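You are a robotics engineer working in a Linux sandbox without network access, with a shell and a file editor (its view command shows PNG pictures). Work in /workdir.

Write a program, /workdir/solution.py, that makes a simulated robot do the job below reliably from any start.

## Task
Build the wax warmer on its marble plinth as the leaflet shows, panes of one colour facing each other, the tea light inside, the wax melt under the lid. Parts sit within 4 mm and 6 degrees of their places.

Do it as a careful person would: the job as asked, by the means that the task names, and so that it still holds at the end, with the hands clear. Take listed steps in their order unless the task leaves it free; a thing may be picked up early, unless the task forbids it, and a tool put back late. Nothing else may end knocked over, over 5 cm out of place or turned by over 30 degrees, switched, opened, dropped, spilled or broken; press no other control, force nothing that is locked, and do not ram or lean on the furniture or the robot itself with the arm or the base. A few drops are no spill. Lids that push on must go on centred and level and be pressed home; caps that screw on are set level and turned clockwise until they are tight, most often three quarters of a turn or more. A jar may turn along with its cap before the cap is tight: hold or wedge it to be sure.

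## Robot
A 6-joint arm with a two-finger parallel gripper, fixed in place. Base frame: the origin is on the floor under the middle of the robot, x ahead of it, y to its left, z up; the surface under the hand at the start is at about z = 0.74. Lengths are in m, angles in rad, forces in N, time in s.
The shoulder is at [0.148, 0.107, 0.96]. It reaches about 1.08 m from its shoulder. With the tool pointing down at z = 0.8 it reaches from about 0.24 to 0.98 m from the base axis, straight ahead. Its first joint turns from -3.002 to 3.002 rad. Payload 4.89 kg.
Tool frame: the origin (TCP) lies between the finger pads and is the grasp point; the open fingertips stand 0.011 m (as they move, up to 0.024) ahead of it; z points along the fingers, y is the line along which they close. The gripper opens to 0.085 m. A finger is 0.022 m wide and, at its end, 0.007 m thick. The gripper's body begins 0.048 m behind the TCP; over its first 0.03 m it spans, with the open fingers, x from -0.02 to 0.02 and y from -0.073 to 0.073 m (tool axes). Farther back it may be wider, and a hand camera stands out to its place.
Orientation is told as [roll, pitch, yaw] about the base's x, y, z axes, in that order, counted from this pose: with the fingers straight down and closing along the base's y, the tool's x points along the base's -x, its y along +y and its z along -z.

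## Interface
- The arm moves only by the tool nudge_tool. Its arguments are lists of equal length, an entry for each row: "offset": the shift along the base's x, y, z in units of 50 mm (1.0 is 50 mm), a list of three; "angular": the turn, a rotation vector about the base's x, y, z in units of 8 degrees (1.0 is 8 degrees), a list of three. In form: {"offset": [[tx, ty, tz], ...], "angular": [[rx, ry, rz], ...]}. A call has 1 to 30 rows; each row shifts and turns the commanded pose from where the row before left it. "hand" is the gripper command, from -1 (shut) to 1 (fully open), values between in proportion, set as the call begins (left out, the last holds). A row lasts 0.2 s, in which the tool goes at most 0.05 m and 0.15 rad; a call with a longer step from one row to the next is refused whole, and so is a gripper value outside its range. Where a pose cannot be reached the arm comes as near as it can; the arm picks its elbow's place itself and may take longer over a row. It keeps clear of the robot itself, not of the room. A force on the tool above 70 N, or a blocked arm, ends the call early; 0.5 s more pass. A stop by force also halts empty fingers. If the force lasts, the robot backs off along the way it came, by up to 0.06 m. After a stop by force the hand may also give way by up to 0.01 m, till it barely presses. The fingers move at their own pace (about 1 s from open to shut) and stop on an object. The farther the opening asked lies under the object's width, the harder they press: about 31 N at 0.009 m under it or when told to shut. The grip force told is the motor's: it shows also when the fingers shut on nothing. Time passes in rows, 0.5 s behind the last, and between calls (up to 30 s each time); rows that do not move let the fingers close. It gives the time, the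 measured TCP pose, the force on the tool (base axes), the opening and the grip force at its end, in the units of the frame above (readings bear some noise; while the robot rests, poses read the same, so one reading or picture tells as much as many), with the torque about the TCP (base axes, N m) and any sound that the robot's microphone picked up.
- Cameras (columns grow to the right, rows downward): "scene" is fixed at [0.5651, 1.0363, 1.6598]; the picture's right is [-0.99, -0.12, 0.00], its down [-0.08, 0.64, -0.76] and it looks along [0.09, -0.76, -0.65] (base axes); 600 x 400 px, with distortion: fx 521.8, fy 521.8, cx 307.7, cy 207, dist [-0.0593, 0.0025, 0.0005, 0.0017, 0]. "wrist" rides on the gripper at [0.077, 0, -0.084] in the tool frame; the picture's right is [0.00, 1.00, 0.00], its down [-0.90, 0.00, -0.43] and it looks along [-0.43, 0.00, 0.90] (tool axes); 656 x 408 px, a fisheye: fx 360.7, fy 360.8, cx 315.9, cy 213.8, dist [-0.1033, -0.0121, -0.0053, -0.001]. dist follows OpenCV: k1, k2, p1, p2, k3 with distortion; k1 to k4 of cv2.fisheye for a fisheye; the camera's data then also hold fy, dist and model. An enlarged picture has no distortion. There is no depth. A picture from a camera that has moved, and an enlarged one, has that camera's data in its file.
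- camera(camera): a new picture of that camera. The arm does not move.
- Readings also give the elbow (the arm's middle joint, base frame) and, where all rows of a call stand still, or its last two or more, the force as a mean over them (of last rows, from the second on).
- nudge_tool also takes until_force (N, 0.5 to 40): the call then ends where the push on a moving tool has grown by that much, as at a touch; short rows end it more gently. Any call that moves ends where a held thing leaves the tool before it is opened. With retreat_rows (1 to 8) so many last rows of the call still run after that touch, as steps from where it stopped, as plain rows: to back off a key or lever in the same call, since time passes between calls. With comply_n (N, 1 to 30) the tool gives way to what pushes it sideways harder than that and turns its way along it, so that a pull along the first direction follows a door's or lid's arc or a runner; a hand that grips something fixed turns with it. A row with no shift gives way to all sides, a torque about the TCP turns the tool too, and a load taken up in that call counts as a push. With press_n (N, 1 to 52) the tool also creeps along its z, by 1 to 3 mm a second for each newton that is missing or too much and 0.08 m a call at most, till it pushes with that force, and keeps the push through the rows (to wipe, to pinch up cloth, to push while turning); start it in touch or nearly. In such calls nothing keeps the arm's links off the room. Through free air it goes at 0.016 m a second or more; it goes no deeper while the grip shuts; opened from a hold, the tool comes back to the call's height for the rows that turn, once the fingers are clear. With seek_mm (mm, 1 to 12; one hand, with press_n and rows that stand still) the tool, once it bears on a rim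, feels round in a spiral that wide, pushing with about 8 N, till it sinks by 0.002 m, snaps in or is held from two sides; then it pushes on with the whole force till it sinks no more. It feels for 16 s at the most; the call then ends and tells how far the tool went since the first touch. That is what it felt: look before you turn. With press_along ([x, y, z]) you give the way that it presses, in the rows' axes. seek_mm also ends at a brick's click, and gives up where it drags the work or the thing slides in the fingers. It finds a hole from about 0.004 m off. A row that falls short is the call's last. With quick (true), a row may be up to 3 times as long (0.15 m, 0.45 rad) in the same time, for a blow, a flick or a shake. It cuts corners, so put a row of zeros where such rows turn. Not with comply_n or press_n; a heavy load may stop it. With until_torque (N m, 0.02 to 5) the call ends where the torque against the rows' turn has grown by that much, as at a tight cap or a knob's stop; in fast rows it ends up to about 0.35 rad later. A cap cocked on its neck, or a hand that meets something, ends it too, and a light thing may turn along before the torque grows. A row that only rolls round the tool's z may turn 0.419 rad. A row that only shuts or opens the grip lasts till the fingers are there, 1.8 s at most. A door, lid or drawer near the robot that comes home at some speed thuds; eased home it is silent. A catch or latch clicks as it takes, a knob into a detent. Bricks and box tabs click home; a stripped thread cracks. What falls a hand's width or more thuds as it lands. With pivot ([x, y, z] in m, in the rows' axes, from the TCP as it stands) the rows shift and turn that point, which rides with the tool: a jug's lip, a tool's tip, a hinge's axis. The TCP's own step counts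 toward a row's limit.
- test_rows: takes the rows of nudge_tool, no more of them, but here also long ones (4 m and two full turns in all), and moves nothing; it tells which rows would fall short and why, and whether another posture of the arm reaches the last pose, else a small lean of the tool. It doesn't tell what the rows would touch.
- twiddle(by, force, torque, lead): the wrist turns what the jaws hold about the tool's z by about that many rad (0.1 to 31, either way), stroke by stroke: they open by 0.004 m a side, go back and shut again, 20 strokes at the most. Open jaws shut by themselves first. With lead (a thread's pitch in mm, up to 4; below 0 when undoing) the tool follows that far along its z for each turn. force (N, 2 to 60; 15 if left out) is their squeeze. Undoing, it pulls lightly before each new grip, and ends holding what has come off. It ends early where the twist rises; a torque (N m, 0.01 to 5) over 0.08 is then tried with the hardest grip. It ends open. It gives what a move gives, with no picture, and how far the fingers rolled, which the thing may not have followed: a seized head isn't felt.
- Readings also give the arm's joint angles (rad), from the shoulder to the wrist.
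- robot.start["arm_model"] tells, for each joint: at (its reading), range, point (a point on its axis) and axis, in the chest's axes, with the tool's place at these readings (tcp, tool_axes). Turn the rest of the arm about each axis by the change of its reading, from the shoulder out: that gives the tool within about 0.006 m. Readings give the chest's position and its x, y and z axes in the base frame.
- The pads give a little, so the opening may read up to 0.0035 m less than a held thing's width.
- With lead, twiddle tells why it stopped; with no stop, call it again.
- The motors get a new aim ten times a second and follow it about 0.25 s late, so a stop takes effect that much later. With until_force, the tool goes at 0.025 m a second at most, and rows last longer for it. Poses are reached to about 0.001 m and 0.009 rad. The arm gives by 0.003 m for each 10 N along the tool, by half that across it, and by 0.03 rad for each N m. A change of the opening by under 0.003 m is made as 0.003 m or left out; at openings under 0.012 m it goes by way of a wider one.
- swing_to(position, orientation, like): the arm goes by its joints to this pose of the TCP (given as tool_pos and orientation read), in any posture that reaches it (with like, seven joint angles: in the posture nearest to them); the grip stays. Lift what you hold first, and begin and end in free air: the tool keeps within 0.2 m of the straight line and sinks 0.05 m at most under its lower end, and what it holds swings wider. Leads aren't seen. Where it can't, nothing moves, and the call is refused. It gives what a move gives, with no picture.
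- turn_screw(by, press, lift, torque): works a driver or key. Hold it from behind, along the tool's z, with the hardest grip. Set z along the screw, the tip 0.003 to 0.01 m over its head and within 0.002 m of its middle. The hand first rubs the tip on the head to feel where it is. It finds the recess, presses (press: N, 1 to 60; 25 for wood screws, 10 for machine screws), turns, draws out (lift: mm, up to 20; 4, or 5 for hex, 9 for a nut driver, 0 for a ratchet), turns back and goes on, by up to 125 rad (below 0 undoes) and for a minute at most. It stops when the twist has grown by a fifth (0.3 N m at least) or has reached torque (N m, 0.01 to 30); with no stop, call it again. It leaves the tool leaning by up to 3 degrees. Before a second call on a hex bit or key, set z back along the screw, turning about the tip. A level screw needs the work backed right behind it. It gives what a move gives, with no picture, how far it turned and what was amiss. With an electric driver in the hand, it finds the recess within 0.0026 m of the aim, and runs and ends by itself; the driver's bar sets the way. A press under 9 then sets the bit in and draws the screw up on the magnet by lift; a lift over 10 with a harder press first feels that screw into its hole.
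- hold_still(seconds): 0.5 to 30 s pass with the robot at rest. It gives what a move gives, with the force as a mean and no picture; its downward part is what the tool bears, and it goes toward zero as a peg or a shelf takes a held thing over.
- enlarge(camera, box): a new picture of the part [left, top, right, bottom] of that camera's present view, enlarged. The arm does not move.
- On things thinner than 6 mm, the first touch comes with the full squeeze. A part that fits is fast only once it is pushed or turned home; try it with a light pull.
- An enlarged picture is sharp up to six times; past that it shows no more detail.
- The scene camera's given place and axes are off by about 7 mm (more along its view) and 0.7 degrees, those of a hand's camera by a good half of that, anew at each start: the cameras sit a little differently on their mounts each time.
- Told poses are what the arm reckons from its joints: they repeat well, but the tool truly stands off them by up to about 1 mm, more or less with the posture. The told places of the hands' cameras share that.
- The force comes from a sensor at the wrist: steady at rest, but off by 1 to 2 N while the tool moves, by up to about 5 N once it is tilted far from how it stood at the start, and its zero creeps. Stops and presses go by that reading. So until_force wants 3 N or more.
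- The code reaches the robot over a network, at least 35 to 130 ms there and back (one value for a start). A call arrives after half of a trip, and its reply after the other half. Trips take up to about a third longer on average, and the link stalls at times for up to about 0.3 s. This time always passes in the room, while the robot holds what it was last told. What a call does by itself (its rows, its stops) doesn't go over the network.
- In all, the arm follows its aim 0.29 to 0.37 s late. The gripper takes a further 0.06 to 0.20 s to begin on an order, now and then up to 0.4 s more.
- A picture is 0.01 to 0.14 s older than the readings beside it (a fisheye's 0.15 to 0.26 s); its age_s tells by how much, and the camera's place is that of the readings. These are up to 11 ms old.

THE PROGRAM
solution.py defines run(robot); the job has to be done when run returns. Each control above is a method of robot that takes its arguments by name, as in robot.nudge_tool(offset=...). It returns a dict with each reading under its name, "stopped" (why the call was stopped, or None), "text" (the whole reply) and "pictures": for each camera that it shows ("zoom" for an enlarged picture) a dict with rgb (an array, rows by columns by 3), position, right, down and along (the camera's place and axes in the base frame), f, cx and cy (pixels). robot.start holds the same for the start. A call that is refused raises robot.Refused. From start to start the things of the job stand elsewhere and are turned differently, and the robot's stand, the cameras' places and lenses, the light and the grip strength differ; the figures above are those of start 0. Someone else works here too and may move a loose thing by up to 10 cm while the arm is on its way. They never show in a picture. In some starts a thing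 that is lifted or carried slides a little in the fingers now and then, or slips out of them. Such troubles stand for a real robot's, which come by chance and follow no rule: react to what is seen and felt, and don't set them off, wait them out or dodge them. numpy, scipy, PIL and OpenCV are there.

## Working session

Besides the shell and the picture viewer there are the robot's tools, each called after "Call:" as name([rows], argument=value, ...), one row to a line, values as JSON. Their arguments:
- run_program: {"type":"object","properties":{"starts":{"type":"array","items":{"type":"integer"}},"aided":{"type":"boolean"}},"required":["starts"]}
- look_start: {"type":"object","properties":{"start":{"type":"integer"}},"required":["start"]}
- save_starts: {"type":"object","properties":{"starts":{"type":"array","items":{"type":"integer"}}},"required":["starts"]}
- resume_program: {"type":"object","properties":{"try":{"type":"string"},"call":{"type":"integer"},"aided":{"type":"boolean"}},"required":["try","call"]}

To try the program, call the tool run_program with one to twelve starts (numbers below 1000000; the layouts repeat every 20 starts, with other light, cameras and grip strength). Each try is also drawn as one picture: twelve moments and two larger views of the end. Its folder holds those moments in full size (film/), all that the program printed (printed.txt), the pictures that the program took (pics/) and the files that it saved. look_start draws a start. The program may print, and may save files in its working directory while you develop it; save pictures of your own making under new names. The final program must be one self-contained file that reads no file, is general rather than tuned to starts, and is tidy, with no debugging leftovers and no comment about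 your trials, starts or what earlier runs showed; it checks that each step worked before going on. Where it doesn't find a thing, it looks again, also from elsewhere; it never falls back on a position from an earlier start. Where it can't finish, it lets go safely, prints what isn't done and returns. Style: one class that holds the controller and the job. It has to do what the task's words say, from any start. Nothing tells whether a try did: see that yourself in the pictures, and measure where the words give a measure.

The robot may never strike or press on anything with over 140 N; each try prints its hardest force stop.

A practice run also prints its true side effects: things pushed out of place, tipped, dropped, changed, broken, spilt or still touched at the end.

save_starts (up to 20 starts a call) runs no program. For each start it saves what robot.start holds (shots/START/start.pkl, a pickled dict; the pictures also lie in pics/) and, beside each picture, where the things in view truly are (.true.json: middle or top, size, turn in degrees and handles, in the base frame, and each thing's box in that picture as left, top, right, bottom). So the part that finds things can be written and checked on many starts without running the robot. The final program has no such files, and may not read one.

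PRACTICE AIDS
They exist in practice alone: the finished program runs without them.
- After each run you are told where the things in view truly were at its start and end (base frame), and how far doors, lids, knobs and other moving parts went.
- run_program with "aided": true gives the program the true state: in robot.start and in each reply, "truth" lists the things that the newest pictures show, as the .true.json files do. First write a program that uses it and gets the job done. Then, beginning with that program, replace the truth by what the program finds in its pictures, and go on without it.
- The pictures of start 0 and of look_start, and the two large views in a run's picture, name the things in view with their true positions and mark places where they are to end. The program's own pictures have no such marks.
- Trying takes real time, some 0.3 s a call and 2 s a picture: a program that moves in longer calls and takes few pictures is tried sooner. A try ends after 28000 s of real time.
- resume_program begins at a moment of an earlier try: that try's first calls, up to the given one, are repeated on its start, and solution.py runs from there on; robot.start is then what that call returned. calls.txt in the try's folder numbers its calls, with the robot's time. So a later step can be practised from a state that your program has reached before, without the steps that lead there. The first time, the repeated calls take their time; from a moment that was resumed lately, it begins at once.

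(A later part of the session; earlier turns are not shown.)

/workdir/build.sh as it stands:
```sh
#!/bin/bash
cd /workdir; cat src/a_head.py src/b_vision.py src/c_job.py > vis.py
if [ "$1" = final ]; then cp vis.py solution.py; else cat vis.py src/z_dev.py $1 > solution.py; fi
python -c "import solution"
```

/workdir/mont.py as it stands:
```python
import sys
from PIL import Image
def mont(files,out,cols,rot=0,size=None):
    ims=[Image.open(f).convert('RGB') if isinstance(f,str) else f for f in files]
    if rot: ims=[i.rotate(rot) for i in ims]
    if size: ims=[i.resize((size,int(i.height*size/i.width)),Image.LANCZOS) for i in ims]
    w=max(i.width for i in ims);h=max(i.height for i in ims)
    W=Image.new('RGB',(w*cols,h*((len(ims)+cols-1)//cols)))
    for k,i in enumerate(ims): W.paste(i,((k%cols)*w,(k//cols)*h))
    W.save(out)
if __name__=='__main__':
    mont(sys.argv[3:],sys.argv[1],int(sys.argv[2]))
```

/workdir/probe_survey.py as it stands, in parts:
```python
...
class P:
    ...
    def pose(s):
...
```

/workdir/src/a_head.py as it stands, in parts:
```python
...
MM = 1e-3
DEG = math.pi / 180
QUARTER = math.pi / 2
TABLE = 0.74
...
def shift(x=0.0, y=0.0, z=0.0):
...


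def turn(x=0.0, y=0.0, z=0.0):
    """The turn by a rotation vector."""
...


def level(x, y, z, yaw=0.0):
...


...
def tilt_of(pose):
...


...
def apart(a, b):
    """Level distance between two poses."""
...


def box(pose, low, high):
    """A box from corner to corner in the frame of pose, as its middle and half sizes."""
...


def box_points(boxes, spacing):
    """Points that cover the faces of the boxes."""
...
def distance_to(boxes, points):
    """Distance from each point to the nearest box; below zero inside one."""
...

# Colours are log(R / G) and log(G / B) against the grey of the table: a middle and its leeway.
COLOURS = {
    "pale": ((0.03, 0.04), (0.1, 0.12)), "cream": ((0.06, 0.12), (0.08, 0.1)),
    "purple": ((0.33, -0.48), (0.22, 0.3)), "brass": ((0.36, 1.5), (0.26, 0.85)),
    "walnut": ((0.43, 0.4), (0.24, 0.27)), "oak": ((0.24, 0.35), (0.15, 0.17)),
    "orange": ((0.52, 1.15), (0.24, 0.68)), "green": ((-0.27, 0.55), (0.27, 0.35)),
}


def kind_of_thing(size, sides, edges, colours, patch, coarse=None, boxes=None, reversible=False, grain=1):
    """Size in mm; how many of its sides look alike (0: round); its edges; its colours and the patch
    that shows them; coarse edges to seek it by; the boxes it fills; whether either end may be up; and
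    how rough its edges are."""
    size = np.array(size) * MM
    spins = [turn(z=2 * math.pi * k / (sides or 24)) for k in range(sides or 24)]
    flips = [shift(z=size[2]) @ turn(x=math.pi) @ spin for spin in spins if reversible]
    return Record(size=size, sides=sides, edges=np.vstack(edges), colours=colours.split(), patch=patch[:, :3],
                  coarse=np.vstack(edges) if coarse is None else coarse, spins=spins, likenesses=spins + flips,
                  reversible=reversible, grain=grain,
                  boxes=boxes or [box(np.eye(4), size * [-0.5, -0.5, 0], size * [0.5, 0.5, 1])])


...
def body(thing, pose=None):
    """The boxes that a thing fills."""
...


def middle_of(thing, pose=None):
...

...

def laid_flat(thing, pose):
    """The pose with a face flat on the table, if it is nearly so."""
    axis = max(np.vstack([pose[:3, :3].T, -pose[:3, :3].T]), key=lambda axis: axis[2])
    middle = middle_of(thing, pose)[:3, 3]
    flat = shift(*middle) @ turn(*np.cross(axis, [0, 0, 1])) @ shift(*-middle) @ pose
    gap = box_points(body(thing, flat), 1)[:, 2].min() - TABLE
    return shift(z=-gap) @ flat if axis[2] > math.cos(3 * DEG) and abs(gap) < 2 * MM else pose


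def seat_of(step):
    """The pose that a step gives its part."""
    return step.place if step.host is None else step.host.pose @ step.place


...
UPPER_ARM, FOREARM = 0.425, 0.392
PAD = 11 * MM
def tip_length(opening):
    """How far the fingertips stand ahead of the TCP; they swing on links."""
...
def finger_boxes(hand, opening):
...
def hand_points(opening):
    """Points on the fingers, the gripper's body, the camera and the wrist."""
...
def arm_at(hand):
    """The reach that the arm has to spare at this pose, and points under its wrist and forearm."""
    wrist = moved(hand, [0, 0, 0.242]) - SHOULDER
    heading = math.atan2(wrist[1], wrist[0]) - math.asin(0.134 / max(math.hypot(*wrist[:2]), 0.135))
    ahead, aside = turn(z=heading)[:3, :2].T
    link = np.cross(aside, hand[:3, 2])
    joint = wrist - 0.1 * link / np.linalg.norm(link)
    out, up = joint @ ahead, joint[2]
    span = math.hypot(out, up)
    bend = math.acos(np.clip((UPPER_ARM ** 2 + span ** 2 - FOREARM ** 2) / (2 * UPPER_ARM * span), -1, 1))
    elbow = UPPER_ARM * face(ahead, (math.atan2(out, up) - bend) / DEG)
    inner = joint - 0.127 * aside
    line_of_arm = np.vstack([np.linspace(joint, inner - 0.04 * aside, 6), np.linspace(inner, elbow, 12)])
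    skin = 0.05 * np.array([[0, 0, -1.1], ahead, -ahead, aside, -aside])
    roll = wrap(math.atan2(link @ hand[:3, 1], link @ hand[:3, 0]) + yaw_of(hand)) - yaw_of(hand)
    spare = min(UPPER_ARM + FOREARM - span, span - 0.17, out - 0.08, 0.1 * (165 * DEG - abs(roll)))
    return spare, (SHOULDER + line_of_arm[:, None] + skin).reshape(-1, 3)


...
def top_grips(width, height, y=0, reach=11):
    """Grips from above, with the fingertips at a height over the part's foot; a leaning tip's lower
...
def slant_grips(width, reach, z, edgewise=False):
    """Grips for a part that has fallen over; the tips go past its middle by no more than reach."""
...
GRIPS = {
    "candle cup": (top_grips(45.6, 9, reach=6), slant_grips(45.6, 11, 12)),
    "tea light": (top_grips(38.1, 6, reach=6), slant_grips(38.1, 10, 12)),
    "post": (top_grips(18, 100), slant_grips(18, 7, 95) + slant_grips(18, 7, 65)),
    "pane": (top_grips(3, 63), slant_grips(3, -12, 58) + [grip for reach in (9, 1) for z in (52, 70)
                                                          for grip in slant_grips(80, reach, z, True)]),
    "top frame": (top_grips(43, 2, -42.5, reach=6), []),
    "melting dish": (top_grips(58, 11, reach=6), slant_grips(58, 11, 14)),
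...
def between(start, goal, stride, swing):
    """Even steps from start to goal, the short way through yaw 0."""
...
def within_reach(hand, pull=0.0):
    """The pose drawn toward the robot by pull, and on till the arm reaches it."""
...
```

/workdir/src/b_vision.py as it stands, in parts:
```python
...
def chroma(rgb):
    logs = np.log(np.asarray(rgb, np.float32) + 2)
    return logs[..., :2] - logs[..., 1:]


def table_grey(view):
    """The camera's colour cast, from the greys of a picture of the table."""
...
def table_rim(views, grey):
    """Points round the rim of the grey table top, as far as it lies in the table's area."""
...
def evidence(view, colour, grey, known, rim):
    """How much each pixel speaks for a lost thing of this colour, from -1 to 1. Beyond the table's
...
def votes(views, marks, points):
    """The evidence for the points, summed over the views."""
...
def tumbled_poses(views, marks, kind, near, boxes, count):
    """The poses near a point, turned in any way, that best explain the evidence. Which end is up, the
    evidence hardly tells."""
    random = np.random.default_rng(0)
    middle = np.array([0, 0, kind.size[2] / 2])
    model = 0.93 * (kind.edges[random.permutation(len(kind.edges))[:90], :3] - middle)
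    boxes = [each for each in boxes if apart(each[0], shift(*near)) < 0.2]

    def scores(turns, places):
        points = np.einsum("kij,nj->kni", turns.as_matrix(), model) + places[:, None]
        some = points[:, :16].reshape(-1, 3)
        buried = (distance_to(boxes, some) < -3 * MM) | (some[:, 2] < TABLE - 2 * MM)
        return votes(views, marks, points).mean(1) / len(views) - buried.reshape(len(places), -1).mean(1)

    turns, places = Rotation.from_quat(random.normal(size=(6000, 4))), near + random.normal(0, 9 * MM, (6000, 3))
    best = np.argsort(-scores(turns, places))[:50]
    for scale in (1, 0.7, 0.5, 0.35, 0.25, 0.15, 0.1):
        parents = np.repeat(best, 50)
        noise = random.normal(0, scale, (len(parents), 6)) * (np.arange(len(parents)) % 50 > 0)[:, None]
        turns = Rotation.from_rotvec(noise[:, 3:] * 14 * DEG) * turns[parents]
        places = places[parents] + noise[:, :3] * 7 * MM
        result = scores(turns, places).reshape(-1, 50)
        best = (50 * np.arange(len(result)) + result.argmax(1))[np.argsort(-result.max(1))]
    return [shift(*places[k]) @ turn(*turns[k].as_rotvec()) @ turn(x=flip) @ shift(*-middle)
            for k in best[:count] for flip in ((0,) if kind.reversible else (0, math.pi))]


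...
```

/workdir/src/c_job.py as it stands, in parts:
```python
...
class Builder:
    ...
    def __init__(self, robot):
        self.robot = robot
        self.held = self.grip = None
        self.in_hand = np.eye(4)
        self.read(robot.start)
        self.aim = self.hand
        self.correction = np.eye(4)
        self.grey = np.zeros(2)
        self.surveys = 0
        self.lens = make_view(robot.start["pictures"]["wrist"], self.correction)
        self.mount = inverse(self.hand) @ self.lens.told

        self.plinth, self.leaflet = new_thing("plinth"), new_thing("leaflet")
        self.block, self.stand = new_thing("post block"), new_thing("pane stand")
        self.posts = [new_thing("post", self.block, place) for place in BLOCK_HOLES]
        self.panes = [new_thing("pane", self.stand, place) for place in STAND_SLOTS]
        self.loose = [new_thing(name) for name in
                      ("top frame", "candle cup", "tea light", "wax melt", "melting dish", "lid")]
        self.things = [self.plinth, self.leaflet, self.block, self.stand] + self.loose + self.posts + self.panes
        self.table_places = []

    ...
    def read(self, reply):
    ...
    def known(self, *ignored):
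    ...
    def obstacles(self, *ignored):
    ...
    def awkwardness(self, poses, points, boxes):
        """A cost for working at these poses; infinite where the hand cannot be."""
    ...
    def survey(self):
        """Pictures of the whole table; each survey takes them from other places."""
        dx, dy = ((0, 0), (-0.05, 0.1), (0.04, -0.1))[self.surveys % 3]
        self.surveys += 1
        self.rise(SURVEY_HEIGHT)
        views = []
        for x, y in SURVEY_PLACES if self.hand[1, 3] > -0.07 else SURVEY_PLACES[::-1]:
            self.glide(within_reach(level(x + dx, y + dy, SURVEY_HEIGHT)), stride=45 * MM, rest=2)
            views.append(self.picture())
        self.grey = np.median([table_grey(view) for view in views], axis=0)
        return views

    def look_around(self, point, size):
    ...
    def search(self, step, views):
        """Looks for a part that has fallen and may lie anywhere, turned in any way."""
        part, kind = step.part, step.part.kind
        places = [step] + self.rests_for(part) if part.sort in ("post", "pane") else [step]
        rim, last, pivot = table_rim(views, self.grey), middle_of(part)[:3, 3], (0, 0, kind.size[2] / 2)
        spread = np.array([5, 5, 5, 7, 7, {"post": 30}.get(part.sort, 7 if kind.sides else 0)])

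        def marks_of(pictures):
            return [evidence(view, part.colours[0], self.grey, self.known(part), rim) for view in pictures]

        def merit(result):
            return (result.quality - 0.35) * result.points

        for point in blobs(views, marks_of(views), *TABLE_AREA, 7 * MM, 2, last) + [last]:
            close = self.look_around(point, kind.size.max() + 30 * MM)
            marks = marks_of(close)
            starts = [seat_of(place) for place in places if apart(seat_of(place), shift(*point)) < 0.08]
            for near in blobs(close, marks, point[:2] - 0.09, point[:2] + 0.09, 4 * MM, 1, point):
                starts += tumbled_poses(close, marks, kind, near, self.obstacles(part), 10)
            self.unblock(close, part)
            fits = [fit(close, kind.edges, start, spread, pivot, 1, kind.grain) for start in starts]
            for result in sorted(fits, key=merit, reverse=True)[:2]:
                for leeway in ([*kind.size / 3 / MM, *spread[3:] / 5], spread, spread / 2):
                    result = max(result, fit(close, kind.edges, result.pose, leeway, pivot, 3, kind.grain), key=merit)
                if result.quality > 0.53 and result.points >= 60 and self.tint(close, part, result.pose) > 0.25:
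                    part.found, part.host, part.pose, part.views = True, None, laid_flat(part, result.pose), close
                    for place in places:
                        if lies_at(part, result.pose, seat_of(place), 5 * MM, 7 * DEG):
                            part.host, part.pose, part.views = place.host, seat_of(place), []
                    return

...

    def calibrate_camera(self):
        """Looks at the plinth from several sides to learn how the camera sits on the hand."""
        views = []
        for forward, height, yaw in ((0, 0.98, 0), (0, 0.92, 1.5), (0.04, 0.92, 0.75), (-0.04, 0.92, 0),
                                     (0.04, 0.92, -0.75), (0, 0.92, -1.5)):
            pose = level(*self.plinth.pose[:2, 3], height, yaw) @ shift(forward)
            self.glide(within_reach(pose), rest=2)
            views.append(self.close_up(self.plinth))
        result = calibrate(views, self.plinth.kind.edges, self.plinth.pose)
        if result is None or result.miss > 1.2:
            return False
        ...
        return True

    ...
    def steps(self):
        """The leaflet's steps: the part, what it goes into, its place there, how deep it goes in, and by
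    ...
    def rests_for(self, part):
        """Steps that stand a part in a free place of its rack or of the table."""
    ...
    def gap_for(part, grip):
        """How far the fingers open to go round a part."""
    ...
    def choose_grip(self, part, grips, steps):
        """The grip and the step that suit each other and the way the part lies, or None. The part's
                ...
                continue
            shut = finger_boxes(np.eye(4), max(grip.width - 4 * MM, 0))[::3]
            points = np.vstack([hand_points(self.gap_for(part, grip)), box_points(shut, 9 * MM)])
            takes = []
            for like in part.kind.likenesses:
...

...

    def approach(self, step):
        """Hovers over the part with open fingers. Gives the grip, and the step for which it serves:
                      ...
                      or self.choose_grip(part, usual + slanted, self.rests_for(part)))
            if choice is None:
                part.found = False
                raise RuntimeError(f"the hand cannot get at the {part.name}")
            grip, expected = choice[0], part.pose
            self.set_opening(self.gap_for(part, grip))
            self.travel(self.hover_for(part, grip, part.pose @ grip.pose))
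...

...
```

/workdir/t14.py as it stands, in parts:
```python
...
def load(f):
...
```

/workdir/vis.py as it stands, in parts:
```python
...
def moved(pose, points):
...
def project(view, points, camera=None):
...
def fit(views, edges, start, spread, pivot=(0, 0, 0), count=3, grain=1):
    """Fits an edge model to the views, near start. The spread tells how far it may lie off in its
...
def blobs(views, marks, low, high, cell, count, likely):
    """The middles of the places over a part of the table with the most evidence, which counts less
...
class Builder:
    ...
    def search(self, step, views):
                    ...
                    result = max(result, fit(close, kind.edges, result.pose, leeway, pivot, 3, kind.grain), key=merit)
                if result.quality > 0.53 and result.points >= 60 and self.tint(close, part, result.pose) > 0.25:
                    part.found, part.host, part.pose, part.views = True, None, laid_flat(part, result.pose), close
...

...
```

```bash
cd /workdir && python - <<'E'
p='src/a_head.py'; s=open(p).read()
old=s[s.index('# Colours are log'):s.index('def kind_of_thing')]
new='''# Colours are log(R / G) and log(G / B) against the grey of the table: a middle and its leeway.
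COLOURS = {
    "pale": ((0.03, 0.04), (0.1, 0.12)), "cream": ((0.06, 0.12), (0.08, 0.1)),
    "purple": ((0.36, -0.52), (0.25, 0.34)), "brass": ((0.36, 1.3), (0.27, 0.65)),
    "walnut": ((0.43, 0.4), (0.24, 0.27)), "oak": ((0.24, 0.35), (0.15, 0.17)),
    "orange": ((0.58, 1.3), (0.3, 0.62)), "green": ((-0.44, 0.72), (0.38, 0.55)),
}


'''
s=s.replace(old,new)
old=s[s.index('def laid_flat'):s.index('def seat_of')]
new='''def laid_flat(thing, pose, boxes):
    """The pose with a face flat on the table or on one of the boxes, if it is nearly so."""
    axis = max(np.vstack([pose[:3, :3].T, -pose[:3, :3].T]), key=lambda axis: axis[2])
    middle = middle_of(thing, pose)[:3, 3]
    flat = shift(*middle) @ turn(*np.cross(axis, [0, 0, 1])) @ shift(*-middle) @ pose
    tops = [TABLE] + [each[2, 3] + half[2] for each, half in boxes if apart(each, shift(*middle)) < half.max()]
    gap = min(box_points(body(thing, flat), 1)[:, 2].min() - np.array(tops), key=abs)
    return shift(z=-gap) @ flat if axis[2] > math.cos(3 * DEG) and abs(gap) < 2 * MM else pose


'''
s=s.replace(old,new)
s=s.replace('''    spare = min(UPPER_ARM + FOREARM - span, span - 0.17, out - 0.08, 0.1 * (165 * DEG - abs(roll)))
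''','''    spare = min(UPPER_ARM + FOREARM - span, span - 0.17, out - 0.08, 0.1 * (165 * DEG - abs(roll)),
                0.3 * (np.linalg.norm(link) - 0.51))
''')
old=s[s.index('    "pane": (top_grips(3, 63)'):s.index('    "top frame": (top_grips')]
new='''    "pane": (top_grips(3, 63), slant_grips(3, -12, 58) + slant_grips(3, -18, 42) + [
        grip for reach in (9, 1) for z in (52, 70) for grip in slant_grips(80, reach, z, True)]),
'''
s=s.replace(old,new)
open(p,'w').write(s)

p='src/b_vision.py'; s=open(p).read()
s=s.replace('return logs[..., :2] - logs[..., 1:]','return np.minimum(logs[..., :2] - logs[..., 1:], 1.5)')
old=s[s.index('    return [shift(*places[k]) @ turn(*turns[k]'):s.index('def calibrate')]
new='''    others = [turn(x=math.pi)] if not kind.reversible else [turn(y=QUARTER)] if kind.sides == 2 else []
    return [shift(*places[k]) @ turn(*turns[k].as_rotvec()) @ other @ shift(*-middle)
            for k in best[:count] for other in [np.eye(4)] + others]


'''
s=s.replace(old,new)
s=s.replace('''turned in any way, that best explain the evidence. Which end is up, the
    evidence hardly tells."""''','''turned in any way, that best explain the evidence. It hardly tells a
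    top from a foot, or a pane's height from its width, so each pose comes both ways."""''')
open(p,'w').write(s)

p='src/c_job.py'; s=open(p).read()
s=s.replace('''        self.grey = np.zeros(2)
''','''        self.grey = self.rim = None
''')
s=s.replace('''        self.grey = np.median([table_grey(view) for view in views], axis=0)
''','''        self.grey = np.median([table_grey(view) for view in views], axis=0)
        self.rim = table_rim(views, self.grey)
''')
s=s.replace('''        rim, last, pivot = table_rim(views, self.grey), middle_of(part)[:3, 3], (0, 0, kind.size[2] / 2)
''','''        boxes, last, pivot = self.obstacles(part), middle_of(part)[:3, 3], (0, 0, kind.size[2] / 2)
''')
s=s.replace('self.known(part), rim)','self.known(part), self.rim)')
s=s.replace('tumbled_poses(close, marks, kind, near, self.obstacles(part), 10)','tumbled_poses(close, marks, kind, near, boxes, 10)')
s=s.replace('''                    part.found, part.host, part.pose, part.views = True, None, laid_flat(part, result.pose), close
''','''                    part.found, part.host, part.views = True, None, close
                    part.pose = laid_flat(part, result.pose, boxes)
''')
s=s.replace('''            shut = finger_boxes(np.eye(4), max(grip.width - 4 * MM, 0))[::3]
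            points = np.vstack([hand_points(self.gap_for(part, grip)), box_points(shut, 9 * MM)])
''','''            pads = box(np.eye(4), (-PAD, -grip.width / 2, -tip_length(grip.width)), (PAD, grip.width / 2, 0.015))
            points = np.vstack([hand_points(self.gap_for(part, grip)), box_points([pads], 6 * MM)])
''')
s=s.replace('''    def approach(self, step):''','''    def drag_clear(self, part):
        """Draws a part that the fingers cannot get round toward the open, under the shut fingertips."""
        boxes, points = self.obstacles(part), box_points(body(part), 10 * MM) + [0, 0, 3 * MM]
        middle, fingers = middle_of(part)[:3, 3], hand_points(0)
        low, high = self.rim.min(0)[:2] + 0.07, self.rim.max(0)[:2] - 0.07

        def openness(way):
            gaps = [distance_to(boxes, points + share * way).min() for share in np.linspace(0, 1, 12)]
            free = min(gaps) > min(gaps[0], 5 * MM) - 2 * MM and (low < (middle + way)[:2]).all() and (
                (middle + way)[:2] < high).all()
            return min(gaps[-1], 0.07) - 0.1 * np.linalg.norm(way) if free else -1

        ways = [length * turn(z=angle * DEG)[:3, 0] for length in (0.04, 0.08, 0.12) for angle in range(0, 360, 10)]
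        hands = [level(*middle + [0, 0, 8 * MM], yaw * DEG) @ turn(y=lean * DEG) @ shift(z=tip_length(0))
                 for yaw in range(-150, 151, 15) for lean in (0, 15, -15, 30)]
        way = max(ways, key=openness)
        costs = [self.awkwardness([shift(*share * way) @ hand for share in (0, 0.25, 0.5, 1)]
                                  + [hand @ shift(z=0.05)], fingers, boxes) for hand in hands]
        if openness(way) > -1 and min(costs) < math.inf:
            hand = hands[np.argmin(costs)]
            self.set_opening(0)
            self.travel(hand @ shift(z=0.05))
            if self.feel(hand @ shift(z=-0.03), 4, stride=4 * MM):
                self.send(between(self.aim, shift(*way) @ self.aim, 6 * MM, 1), press_n=7, press_along=[0, 0, -1])
            self.glide(within_reach(shift(z=0.05) @ self.aim))
            part.pose = shift(*way) @ part.pose

    def approach(self, step):''')
s=s.replace('''            if choice is None:
                part.found = False
''','''            if choice is None:
                part.found = False
                if part.views:
                    self.drag_clear(part)
''')
open(p,'w').write(s)
E
./build.sh; cat > t23.py <<'E'
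from t14 import *
import glob,time,vis
class Fake(Builder):
    def __init__(s,d):
        s.things=d['things']; s.held=None; s.grey=d['grey']; s.d=d; s.n=0
        s.plinth,s.leaflet,s.block,s.stand=s.things[:4]; s.loose=s.things[4:10]; s.posts=s.things[10:14]; s.panes=sorted(s.things[14:],key=lambda t:t.name[0]!='o')
        s.table_places=[t.pose for t in s.loose]; s.rim=table_rim(d['views'],s.grey); s.aim=np.eye(4)
    def look_around(s,point,size):
        p,v=min(s.d['close'],key=lambda c:np.linalg.norm(c[0]-point),default=(None,None))
        if p is None or np.linalg.norm(p[:2]-point[:2])>0.05: return []
        return v
    def set_opening(s,o): pass
    def travel(s,g): s.aim=g; print('   drag hand',six(g),end=' ')
    def feel(s,*a,**k): return True
    def send(s,steps,*a,**k): print('by',((steps[-1]-s.aim)[:3,3]*1000).round())
    def glide(s,*a): pass
def six(p): return np.r_[p[:3,3]*1000,np.degrees(Rotation.from_matrix(p[:3,:3]).as_rotvec())].round(0).tolist()
for f in sys.argv[1:]:
    d=load(f); b=Fake(d); part=[t for t in b.things if t.name==d['name'] and not t.found][0]; part.pose=d['was']
    step=b.steps()[d['k']]; step.part=part
    try: part.pose,part.found=pickle.load(open(f+'.res','rb'))
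    except Exception:
        b.search(step,d['views']); pickle.dump((part.pose,part.found),open(f+'.res','wb'))
    m=middle_of(part)[:3,3]; t=min(d['truth'],key=lambda c:np.linalg.norm(m-c))
    print(f[5:],d['name'],t,d['truth'][t],'->',part.found,m.round(3),'tilt %.0f'%np.degrees(tilt_of(part.pose)),end=' ')
    if part.found:
        u,sl=GRIPS[part.sort]; c=b.choose_grip(part,u,[step]) or b.choose_grip(part,u+sl,b.rests_for(part))
        print('grip',c and (c[0].width,'lean %.0f'%np.degrees(tilt_of(c[0].pose)),(c[0].tips*1000).round().tolist(),'hand tilt %.0f'%np.degrees(tilt_of(part.pose@c[0].pose))))
        if not c: b.drag_clear(part)
    else: print()
E
R=runs/018_start; (python t23.py ${R}20/search02.pkl ${R}21/search0[03].pkl ${R}22/search0[013].pkl ${R}23/search{00,10,15}.pkl > a.txt & python t23.py ${R}24/search0[017].pkl ${R}25/search{00,01,06,11}.pkl ${R}27/search{00,05,10}.pkl > b.txt; wait); cat a.txt b.txt
```

```text
018_start20/search02.pkl green pane (0.725, -0.101, 0.761) (117, -6.0) -> True [ 0.726 -0.101  0.761] tilt 117 grip (0.08, 'lean 52', [0.0, 6.0, 70.0], 'hand tilt 11')
018_start21/search00.pkl orange pane (0.761, -0.099, 0.783) (14, 6.0) -> True [ 0.761 -0.1    0.782] tilt 14 grip (0.003, 'lean 16', [-23.0, 0.0, 58.0], 'hand tilt 21')
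018_start21/search03.pkl green pane (0.727, -0.293, 0.767) (90, -19.0) -> True [ 0.728 -0.294  0.767] tilt 90 grip (0.08, 'lean 60', [-0.0, -5.0, 70.0], 'hand tilt 30')
018_start22/search00.pkl orange pane (0.455, -0.031, 0.755) (95, -175.0) -> True [ 0.456 -0.031  0.754] tilt 85 grip (0.08, 'lean 60', [-0.0, -5.0, 52.0], 'hand tilt 37')
018_start22/search01.pkl orange pane (0.566, -0.12, 0.785) (66, -14.0) -> True [ 0.566 -0.12   0.785] tilt 114 grip (0.08, 'lean 60', [0.0, 5.0, 52.0], 'hand tilt 6')
018_start22/search03.pkl green pane (0.67, -0.128, 0.741) (90, -67.0) -> True [ 0.671 -0.128  0.742] tilt 90 grip (0.08, 'lean 68', [0.0, 3.0, 52.0], 'hand tilt 22')
018_start23/search00.pkl orange pane (0.61, -0.223, 0.741) (90, 103.0) -> False [ 0.546 -0.153  0.942] tilt 0 
018_start23/search10.pkl green pane (0.513, -0.21, 0.76) (109, 12.0) -> True [ 0.512 -0.209  0.76 ] tilt 110 grip (0.08, 'lean 36', [-0.0, -8.0, 70.0], 'hand tilt 34')
018_start23/search15.pkl green pane (0.57, -0.366, 0.8) (15, 29.0) -> True [ 0.569 -0.365  0.8  ] tilt 15 grip (0.003, 'lean 0', [0.0, 0.0, 63.0], 'hand tilt 15')
018_start24/search00.pkl orange pane (0.619, -0.045, 0.762) (71, -4.0) -> True [ 0.619 -0.046  0.763] tilt 109 grip (0.08, 'lean 44', [0.0, 7.0, 52.0], 'hand tilt 29')
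018_start24/search01.pkl orange pane (0.634, -0.078, 0.741) (90, -8.0) -> False [ 0.683 -0.092  0.941] tilt 0 
018_start24/search07.pkl green pane (0.506, -0.172, 0.767) (90, -22.0) -> True [ 0.507 -0.177  0.761] tilt 78 grip (0.08, 'lean 52', [0.0, 6.0, 70.0], 'hand tilt 26')
018_start25/search00.pkl orange pane (0.795, -0.205, 0.782) (18, 9.0) -> False [ 0.811 -0.167  0.942] tilt 0 
018_start25/search01.pkl orange pane (0.774, -0.209, 0.779) (90, 39.0) -> True [ 0.775 -0.21   0.777] tilt 90 grip None
   drag hand [765.0, -226.0, 857.0, 8.0, -14.0, 60.0] by [-69.  40.   0.]
018_start25/search06.pkl green pane (0.743, -0.263, 0.767) (90, -22.0) -> True [ 0.743 -0.264  0.768] tilt 90 grip (0.08, 'lean 44', [-0.0, -7.0, 70.0], 'hand tilt 46')
018_start25/search11.pkl green pane (0.743, -0.263, 0.767) (90, -22.0) -> True [ 0.743 -0.264  0.768] tilt 90 grip (0.08, 'lean 60', [-0.0, -5.0, 70.0], 'hand tilt 30')
018_start27/search00.pkl orange pane (0.63, -0.087, 0.783) (70, -12.0) -> True [ 0.63  -0.087  0.782] tilt 70 grip None
   drag hand [630.0, -87.0, 865.0, 0.0, 0.0, 90.0] by [ 35. -20.   0.]
018_start27/search05.pkl orange pane (0.63, -0.087, 0.783) (70, -12.0) -> True [ 0.63  -0.088  0.782] tilt 111 grip None
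   drag hand [630.0, -88.0, 864.0, 0.0, 0.0, 90.0] by [-104.  -60.    0.]
018_start27/search10.pkl green pane (0.545, -0.122, 0.756) (90, -7.0) -> False [ 0.592 -0.049  0.942] tilt 0 
```

```bash
cd /workdir && cat > t24.py <<'E'
from t14 import *
import vis
from mont import mont
ims=[]
for f in sys.argv[1:]:
    d=load(f); known=[t for t in d['things'] if t.found]; part=[t for t in d['things'] if t.name==d['name'] and not t.found][0]
    rim=table_rim(d['views'],d['grey']); point,close=d['close'][0]; boxes=[b for t in known for b in body(t)]
    marks=[evidence(v,part.colours[0],d['grey'],known,rim) for v in close]
    near=blobs(close,marks,point[:2]-0.09,point[:2]+0.09,4*MM,1,point)[0]
    ps=tumbled_poses(close,marks,part.kind,near,boxes,10)
    print(f,d['truth'],near.round(3))
    for v in close: v.blockers=v.fingers+boxes
    for p in ps[:8]:
        r=fit(close,part.kind.edges,p,(5,5,5,7,7,7),(0,0,0.044),1)
        print('  ',middle_of(part,p)[:3,3].round(3),p[:3,1].round(2),p[:3,2].round(2),'->',middle_of(part,r.pose)[:3,3].round(3),'%.2f %d'%(r.quality,r.points))
    for v,m in zip(close,marks):
        im=(v.rgb*0.6+((m[1:-1,1:-1,None]+1)*50)).astype(np.uint8)
        for p,c in zip(ps[::2],[(0,255,255),(255,0,255),(255,255,0)]):
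            for u,w in project(v,moved(p,part.kind.edges[:,:3])): cv2.circle(im,(int(u),int(w)),1,c,-1)
        ims.append(Image.fromarray(im))
    while len(ims)%4: ims.append(Image.new('RGB',(9,9)))
mont(ims,'m.png',4,size=380)
E
R=runs/018_start; python t24.py ${R}23/search00.pkl ${R}24/search01.pkl ${R}25/search00.pkl ${R}27/search10.pkl
```

```text
runs/018_start23/search00.pkl {(0.61, -0.223, 0.741): (90, 103.0), (0.551, -0.327, 0.792): (0, 30.0)} [ 0.599 -0.222  0.763]
   [ 0.607 -0.226  0.755] [ 0.74 -0.54  0.39] [-0.59 -0.25  0.77] -> [ 0.606 -0.218  0.755] 0.28 485
   [ 0.607 -0.226  0.755] [ 0.74 -0.54  0.39] [-0.32 -0.8  -0.5 ] -> [ 0.606 -0.22   0.752] 0.31 445
   [ 0.599 -0.227  0.769] [-0.76  0.51 -0.4 ] [-0.44  0.05  0.9 ] -> [ 0.591 -0.228  0.771] 0.20 466
   [ 0.599 -0.227  0.769] [-0.76  0.51 -0.4 ] [0.48 0.86 0.19] -> [ 0.596 -0.223  0.767] 0.24 471
   [ 0.597 -0.227  0.77 ] [-0.71  0.57 -0.41] [-0.52 -0.03  0.85] -> [ 0.593 -0.223  0.776] 0.28 490
   [ 0.597 -0.227  0.77 ] [-0.71  0.57 -0.41] [0.48 0.82 0.32] -> [ 0.594 -0.223  0.774] 0.25 478
   [ 0.604 -0.218  0.766] [ 0.12 -0.65 -0.75] [ 0.17 -0.73  0.66] -> [ 0.604 -0.22   0.769] 0.37 496
   [ 0.604 -0.218  0.766] [ 0.12 -0.65 -0.75] [-0.98 -0.2   0.02] -> [ 0.608 -0.217  0.763] 0.34 493
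runs/018_start24/search01.pkl {(0.806, 0.066, 0.812): (0, -175.0), (0.634, -0.078, 0.741): (90, -8.0)} [ 0.627 -0.077  0.764]
   [ 0.634 -0.081  0.756] [-0.4   0.03 -0.91] [-0.91  0.13  0.4 ] -> [ 0.634 -0.08   0.756] 0.37 496
   [ 0.634 -0.081  0.756] [-0.4   0.03 -0.91] [ 0.13  0.99 -0.02] -> [ 0.634 -0.077  0.753] 0.35 493
   [ 0.634 -0.079  0.761] [-0.44  0.09 -0.9 ] [-0.89  0.1   0.44] -> [ 0.634 -0.081  0.755] 0.40 496
   [ 0.634 -0.079  0.761] [-0.44  0.09 -0.9 ] [0.13 0.99 0.04] -> [ 0.637 -0.078  0.755] 0.34 496
   [ 0.635 -0.08   0.761] [-0.45  0.15 -0.88] [ 0.88 -0.09 -0.46] -> [ 0.633 -0.08   0.758] 0.32 496
   [ 0.635 -0.08   0.761] [-0.45  0.15 -0.88] [-0.15 -0.98 -0.09] -> [ 0.637 -0.081  0.753] 0.27 496
   [ 0.632 -0.077  0.763] [ 0.53 -0.01  0.85] [-0.85  0.03  0.53] -> [ 0.633 -0.08   0.759] 0.34 496
   [ 0.632 -0.077  0.763] [ 0.53 -0.01  0.85] [-0.03 -1.    0.  ] -> [ 0.636 -0.077  0.759] 0.36 496
runs/018_start25/search00.pkl {(0.737, -0.28, 0.792): (0, 29.0), (0.795, -0.205, 0.782): (18, 9.0)} [ 0.786 -0.198  0.791]
   [ 0.8   -0.194  0.78 ] [-0.19  0.98  0.01] [-0.01 -0.01  1.  ] -> [ 0.796 -0.197  0.779] 0.21 340
   [ 0.8   -0.194  0.78 ] [-0.19  0.98  0.01] [0.98 0.19 0.01] -> [ 0.801 -0.197  0.782] 0.23 322
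   [ 0.799 -0.195  0.782] [ 0.16 -0.99  0.03] [-0.15  0.01  0.99] -> [ 0.797 -0.197  0.778] 0.28 318
   [ 0.799 -0.195  0.782] [ 0.16 -0.99  0.03] [-0.98 -0.16 -0.15] -> [ 0.8   -0.195  0.782] 0.24 302
   [ 0.8   -0.199  0.786] [-0.12  0.98 -0.14] [ 0.11 -0.13 -0.99] -> [ 0.796 -0.206  0.786] 0.40 422
   [ 0.8   -0.199  0.786] [-0.12  0.98 -0.14] [-0.99 -0.14 -0.09] -> [ 0.8   -0.202  0.783] 0.34 401
   [ 0.798 -0.197  0.8  ] [ 0.27 -0.96  0.07] [-0.21  0.01  0.98] -> [ 0.798 -0.199  0.798] 0.23 375
   [ 0.798 -0.197  0.8  ] [ 0.27 -0.96  0.07] [-0.94 -0.27 -0.19] -> [ 0.796 -0.202  0.796] 0.33 390
runs/018_start27/search10.pkl {(0.545, -0.122, 0.756): (90, -7.0), (0.611, -0.251, 0.792): (5, -7.0)} [ 0.55  -0.126  0.77 ]
   [ 0.544 -0.127  0.777] [-0.65  0.7  -0.3 ] [-0.21  0.22  0.95] -> [ 0.549 -0.123  0.775] 0.19 485
   [ 0.544 -0.127  0.777] [-0.65  0.7  -0.3 ] [0.73 0.68 0.01] -> [ 0.55  -0.128  0.778] 0.25 462
   [ 0.543 -0.122  0.762] [-0.63  0.76 -0.17] [0.3  0.44 0.85] -> [ 0.546 -0.124  0.756] 0.27 482
   [ 0.543 -0.122  0.762] [-0.63  0.76 -0.17] [ 0.72  0.48 -0.51] -> [ 0.545 -0.122  0.756] 0.22 481
   [ 0.545 -0.12   0.757] [-0.64  0.77  0.  ] [0.41 0.33 0.85] -> [ 0.545 -0.122  0.756] 0.17 496
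   [ 0.545 -0.12   0.757] [-0.64  0.77  0.  ] [ 0.65  0.55 -0.52] -> [ 0.545 -0.122  0.756] 0.24 496
   [ 0.545 -0.126  0.78 ] [-0.68  0.65 -0.34] [-0.31  0.17  0.94] -> [ 0.553 -0.129  0.778] 0.22 429
   [ 0.545 -0.126  0.78 ] [-0.68  0.65 -0.34] [0.67 0.74 0.09] -> [ 0.55  -0.128  0.779] 0.31 466
```

View /workdir/m.png

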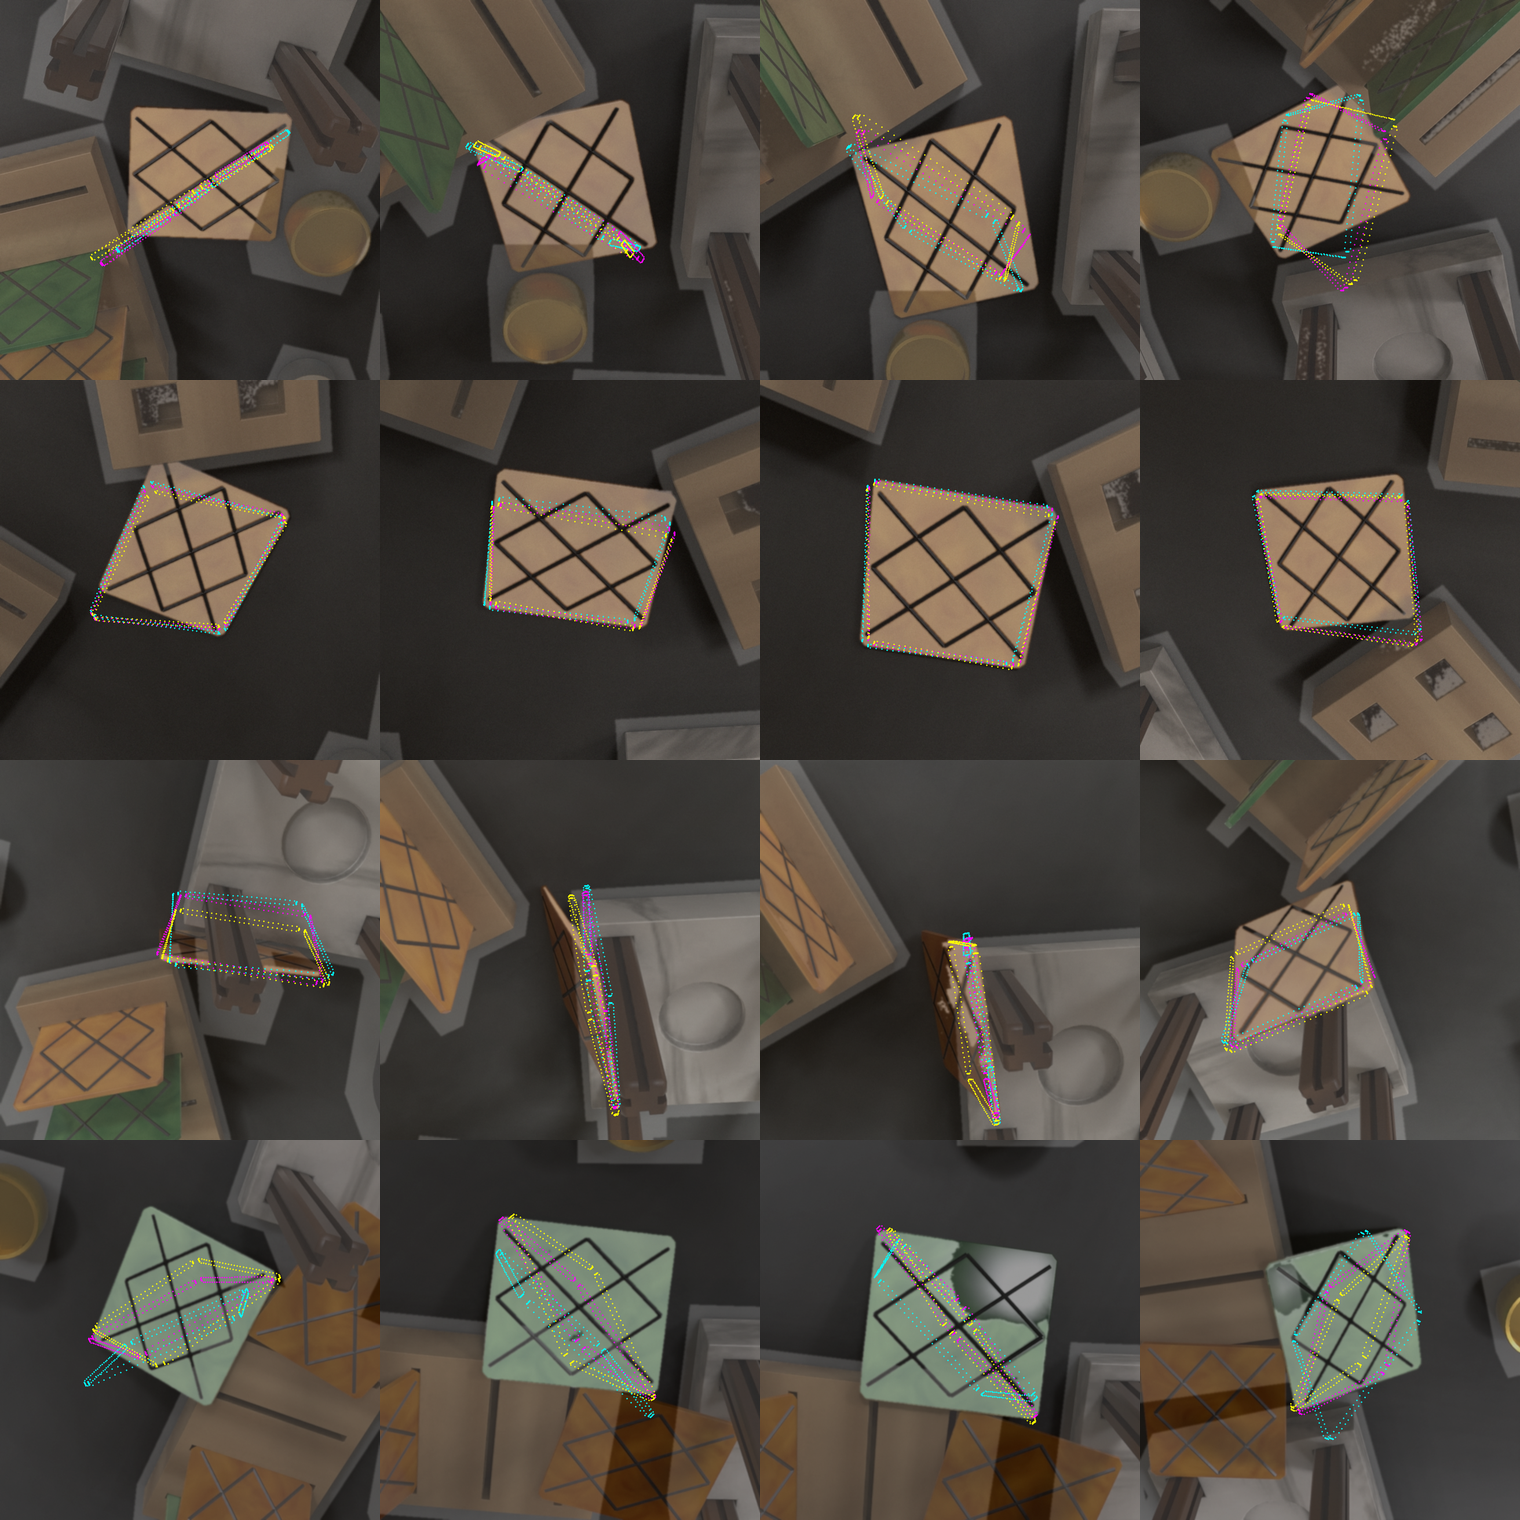

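```bash
cd /workdir && python - <<'E'
p='src/a_head.py'; s=open(p).read()
s=s.replace('"orange": ((0.58, 1.3), (0.3, 0.62))','"orange": ((0.58, 1.15), (0.3, 0.62))')
open(p,'w').write(s)
p='src/b_vision.py'; s=open(p).read()
old=s[s.index('    model = 0.93 * (kind.edges'):s.index('    best = np.argsort(-scores(turns, places))[:50]')]
new='''    model = kind.edges[random.permutation(len(kind.edges))[:120], :3] - middle
    model *= np.linspace(0.95, 0.2, len(model))[:, None] ** 0.5
    faces = kind.size.min() / kind.size
    boxes = [each for each in boxes if apart(each[0], shift(*near)) < 0.2]

    def scores(turns, places):
        points = np.einsum("kij,nj->kni", turns.as_matrix(), model) + places[:, None]
        some = points[:, :16].reshape(-1, 3)
        buried = (distance_to(boxes, some) < -3 * MM) | (some[:, 2] < TABLE - 2 * MM)
        total = -buried.reshape(len(places), -1).mean(1) * len(views)
        for view, picture in zip(views, marks):
            sight = near - view.pose[:3, 3]
            area = np.abs(sight @ turns.as_matrix()) @ faces / np.linalg.norm(sight)
            total += area * votes([view], [picture], points).mean(1)
        return total

    turns, places = Rotation.from_quat(random.normal(size=(6000, 4))), near + random.normal(0, 11 * MM, (6000, 3))
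'''
s=s.replace(old,new)
open(p,'w').write(s)
E
./build.sh; R=runs/018_start; time python t24.py ${R}23/search00.pkl ${R}24/search01.pkl ${R}25/search00.pkl ${R}27/search10.pkl
```

```text
runs/018_start23/search00.pkl {(0.61, -0.223, 0.741): (90, 103.0), (0.551, -0.327, 0.792): (0, 30.0)} [ 0.599 -0.222  0.764]
   [ 0.607 -0.223  0.743] [ 0.02 -0.01  1.  ] [-0.98 -0.2   0.02] -> [ 0.609 -0.223  0.741] 0.73 373
   [ 0.607 -0.223  0.743] [ 0.02 -0.01  1.  ] [ 0.2  -0.98 -0.02] -> [ 0.606 -0.228  0.739] 0.37 424
   [ 0.607 -0.224  0.743] [-0.01  0.    1.  ] [-0.99 -0.16 -0.  ] -> [ 0.609 -0.223  0.741] 0.72 373
   [ 0.607 -0.224  0.743] [-0.01  0.    1.  ] [ 0.16 -0.99  0.01] -> [ 0.613 -0.226  0.744] 0.41 412
   [ 0.606 -0.223  0.743] [-0.01 -0.03  1.  ] [ 0.14 -0.99 -0.03] -> [ 0.611 -0.218  0.743] 0.42 413
   [ 0.606 -0.223  0.743] [-0.01 -0.03  1.  ] [0.99 0.14 0.02] -> [ 0.609 -0.223  0.741] 0.73 373
   [ 0.605 -0.227  0.745] [ 0.01  0.02 -1.  ] [-0.19  0.98  0.02] -> [ 0.607 -0.228  0.744] 0.39 429
   [ 0.605 -0.227  0.745] [ 0.01  0.02 -1.  ] [0.98 0.19 0.01] -> [ 0.609 -0.223  0.741] 0.72 373
runs/018_start24/search01.pkl {(0.806, 0.066, 0.812): (0, -175.0), (0.634, -0.078, 0.741): (90, -8.0)} [ 0.626 -0.076  0.765]
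   [ 0.634 -0.083  0.742] [-0.04 -0.02 -1.  ] [ 0.11  0.99 -0.03] -> [ 0.634 -0.078  0.741] 0.54 490
   [ 0.634 -0.083  0.742] [-0.04 -0.02 -1.  ] [ 0.99 -0.12 -0.04] -> [ 0.637 -0.083  0.737] 0.37 496
   [ 0.638 -0.075  0.744] [0.1  0.02 0.99] [-0.99  0.11  0.1 ] -> [ 0.638 -0.075  0.737] 0.35 490
   [ 0.638 -0.075  0.744] [0.1  0.02 0.99] [-0.11 -0.99  0.03] -> [ 0.634 -0.078  0.741] 0.54 490
   [ 0.633 -0.082  0.744] [ 0.06 -0.06  1.  ] [ 0.97 -0.21 -0.07] -> [ 0.631 -0.081  0.748] 0.39 496
   [ 0.633 -0.082  0.744] [ 0.06 -0.06  1.  ] [0.22 0.98 0.05] -> [ 0.634 -0.079  0.741] 0.52 490
   [ 0.635 -0.078  0.749] [ 0.18 -0.08  0.98] [-0.97  0.16  0.19] -> [ 0.636 -0.082  0.745] 0.34 496
   [ 0.635 -0.078  0.749] [ 0.18 -0.08  0.98] [-0.17 -0.98 -0.05] -> [ 0.635 -0.078  0.741] 0.60 490
runs/018_start25/search00.pkl {(0.737, -0.28, 0.792): (0, 29.0), (0.795, -0.205, 0.782): (18, 9.0)} [ 0.784 -0.205  0.769]
   [ 0.795 -0.203  0.782] [-0.17  0.93 -0.33] [ 0.99  0.16 -0.06] -> [ 0.8   -0.206  0.779] 0.47 407
   [ 0.795 -0.203  0.782] [-0.17  0.93 -0.33] [-0.   -0.34 -0.94] -> [ 0.796 -0.206  0.782] 0.64 417
   [ 0.798 -0.195  0.783] [ 0.2  -0.88  0.43] [ 0.98  0.21 -0.03] -> [ 0.799 -0.201  0.779] 0.32 370
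   [ 0.798 -0.195  0.783] [ 0.2  -0.88  0.43] [-0.06  0.43  0.9 ] -> [ 0.797 -0.204  0.782] 0.44 408
   [ 0.801 -0.195  0.774] [-0.2   0.85 -0.49] [-0.98 -0.2   0.05] -> [ 0.8   -0.199  0.772] 0.37 366
   [ 0.801 -0.195  0.774] [-0.2   0.85 -0.49] [-0.06  0.49  0.87] -> [ 0.797 -0.2    0.779] 0.37 421
   [ 0.798 -0.204  0.778] [ 0.17 -0.92  0.36] [-0.98 -0.16  0.06] -> [ 0.8   -0.206  0.779] 0.46 407
   [ 0.798 -0.204  0.778] [ 0.17 -0.92  0.36] [ 0.   -0.36 -0.93] -> [ 0.796 -0.206  0.782] 0.64 417
runs/018_start27/search10.pkl {(0.545, -0.122, 0.756): (90, -7.0), (0.611, -0.251, 0.792): (5, -7.0)} [ 0.55  -0.126  0.77 ]
   [ 0.544 -0.125  0.758] [ 0.33  0.02 -0.94] [-0.09 -0.99 -0.05] -> [ 0.545 -0.122  0.756] 0.68 496
   [ 0.544 -0.125  0.758] [ 0.33  0.02 -0.94] [-0.94  0.1  -0.33] -> [ 0.538 -0.125  0.761] 0.31 496
   [ 0.543 -0.125  0.759] [ 0.35 -0.   -0.93] [-0.09 -1.   -0.03] -> [ 0.545 -0.122  0.756] 0.68 496
   [ 0.543 -0.125  0.759] [ 0.35 -0.   -0.93] [-0.93  0.1  -0.35] -> [ 0.538 -0.125  0.761] 0.31 496
   [ 0.545 -0.127  0.758] [ 0.4   0.01 -0.92] [0.08 1.   0.04] -> [ 0.545 -0.122  0.756] 0.68 496
   [ 0.545 -0.127  0.758] [ 0.4   0.01 -0.92] [ 0.91 -0.09  0.39] -> [ 0.538 -0.125  0.761] 0.31 496
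   [ 0.547 -0.118  0.757] [-0.35  0.07  0.93] [-0.18 -0.98  0.01] -> [ 0.545 -0.122  0.756] 0.68 496
   [ 0.547 -0.118  0.757] [-0.35  0.07  0.93] [ 0.92 -0.17  0.36] -> [ 0.549 -0.119  0.759] 0.47 496
real	0m29.013s
user	0m28.714s
sys	0m0.492s
```

```bash
cd /workdir && sed -i 's/result.quality > 0.53 and/result.quality > 0.5 and/' src/c_job.py && ./build.sh && rm -f runs/*/*.res && python - <<'E' > uniq.txt
import glob,pickle
from vis import *
seen=set()
for f in sorted(glob.glob('runs/01[568]*/search*.pkl')):
    d=pickle.load(open(f,'rb')); key=(f.split('/')[1],d['name'],d['k'],tuple(sorted(d['truth']))[:9])
    if key not in seen and d['truth']: seen.add(key); print(f)
E
wc -l uniq.txt; (python t23.py $(awk 'NR%2==0' uniq.txt) > a.txt 2>&1 & python t23.py $(awk 'NR%2==1' uniq.txt) > b.txt 2>&1; wait)
```

```text
64 uniq.txt
```

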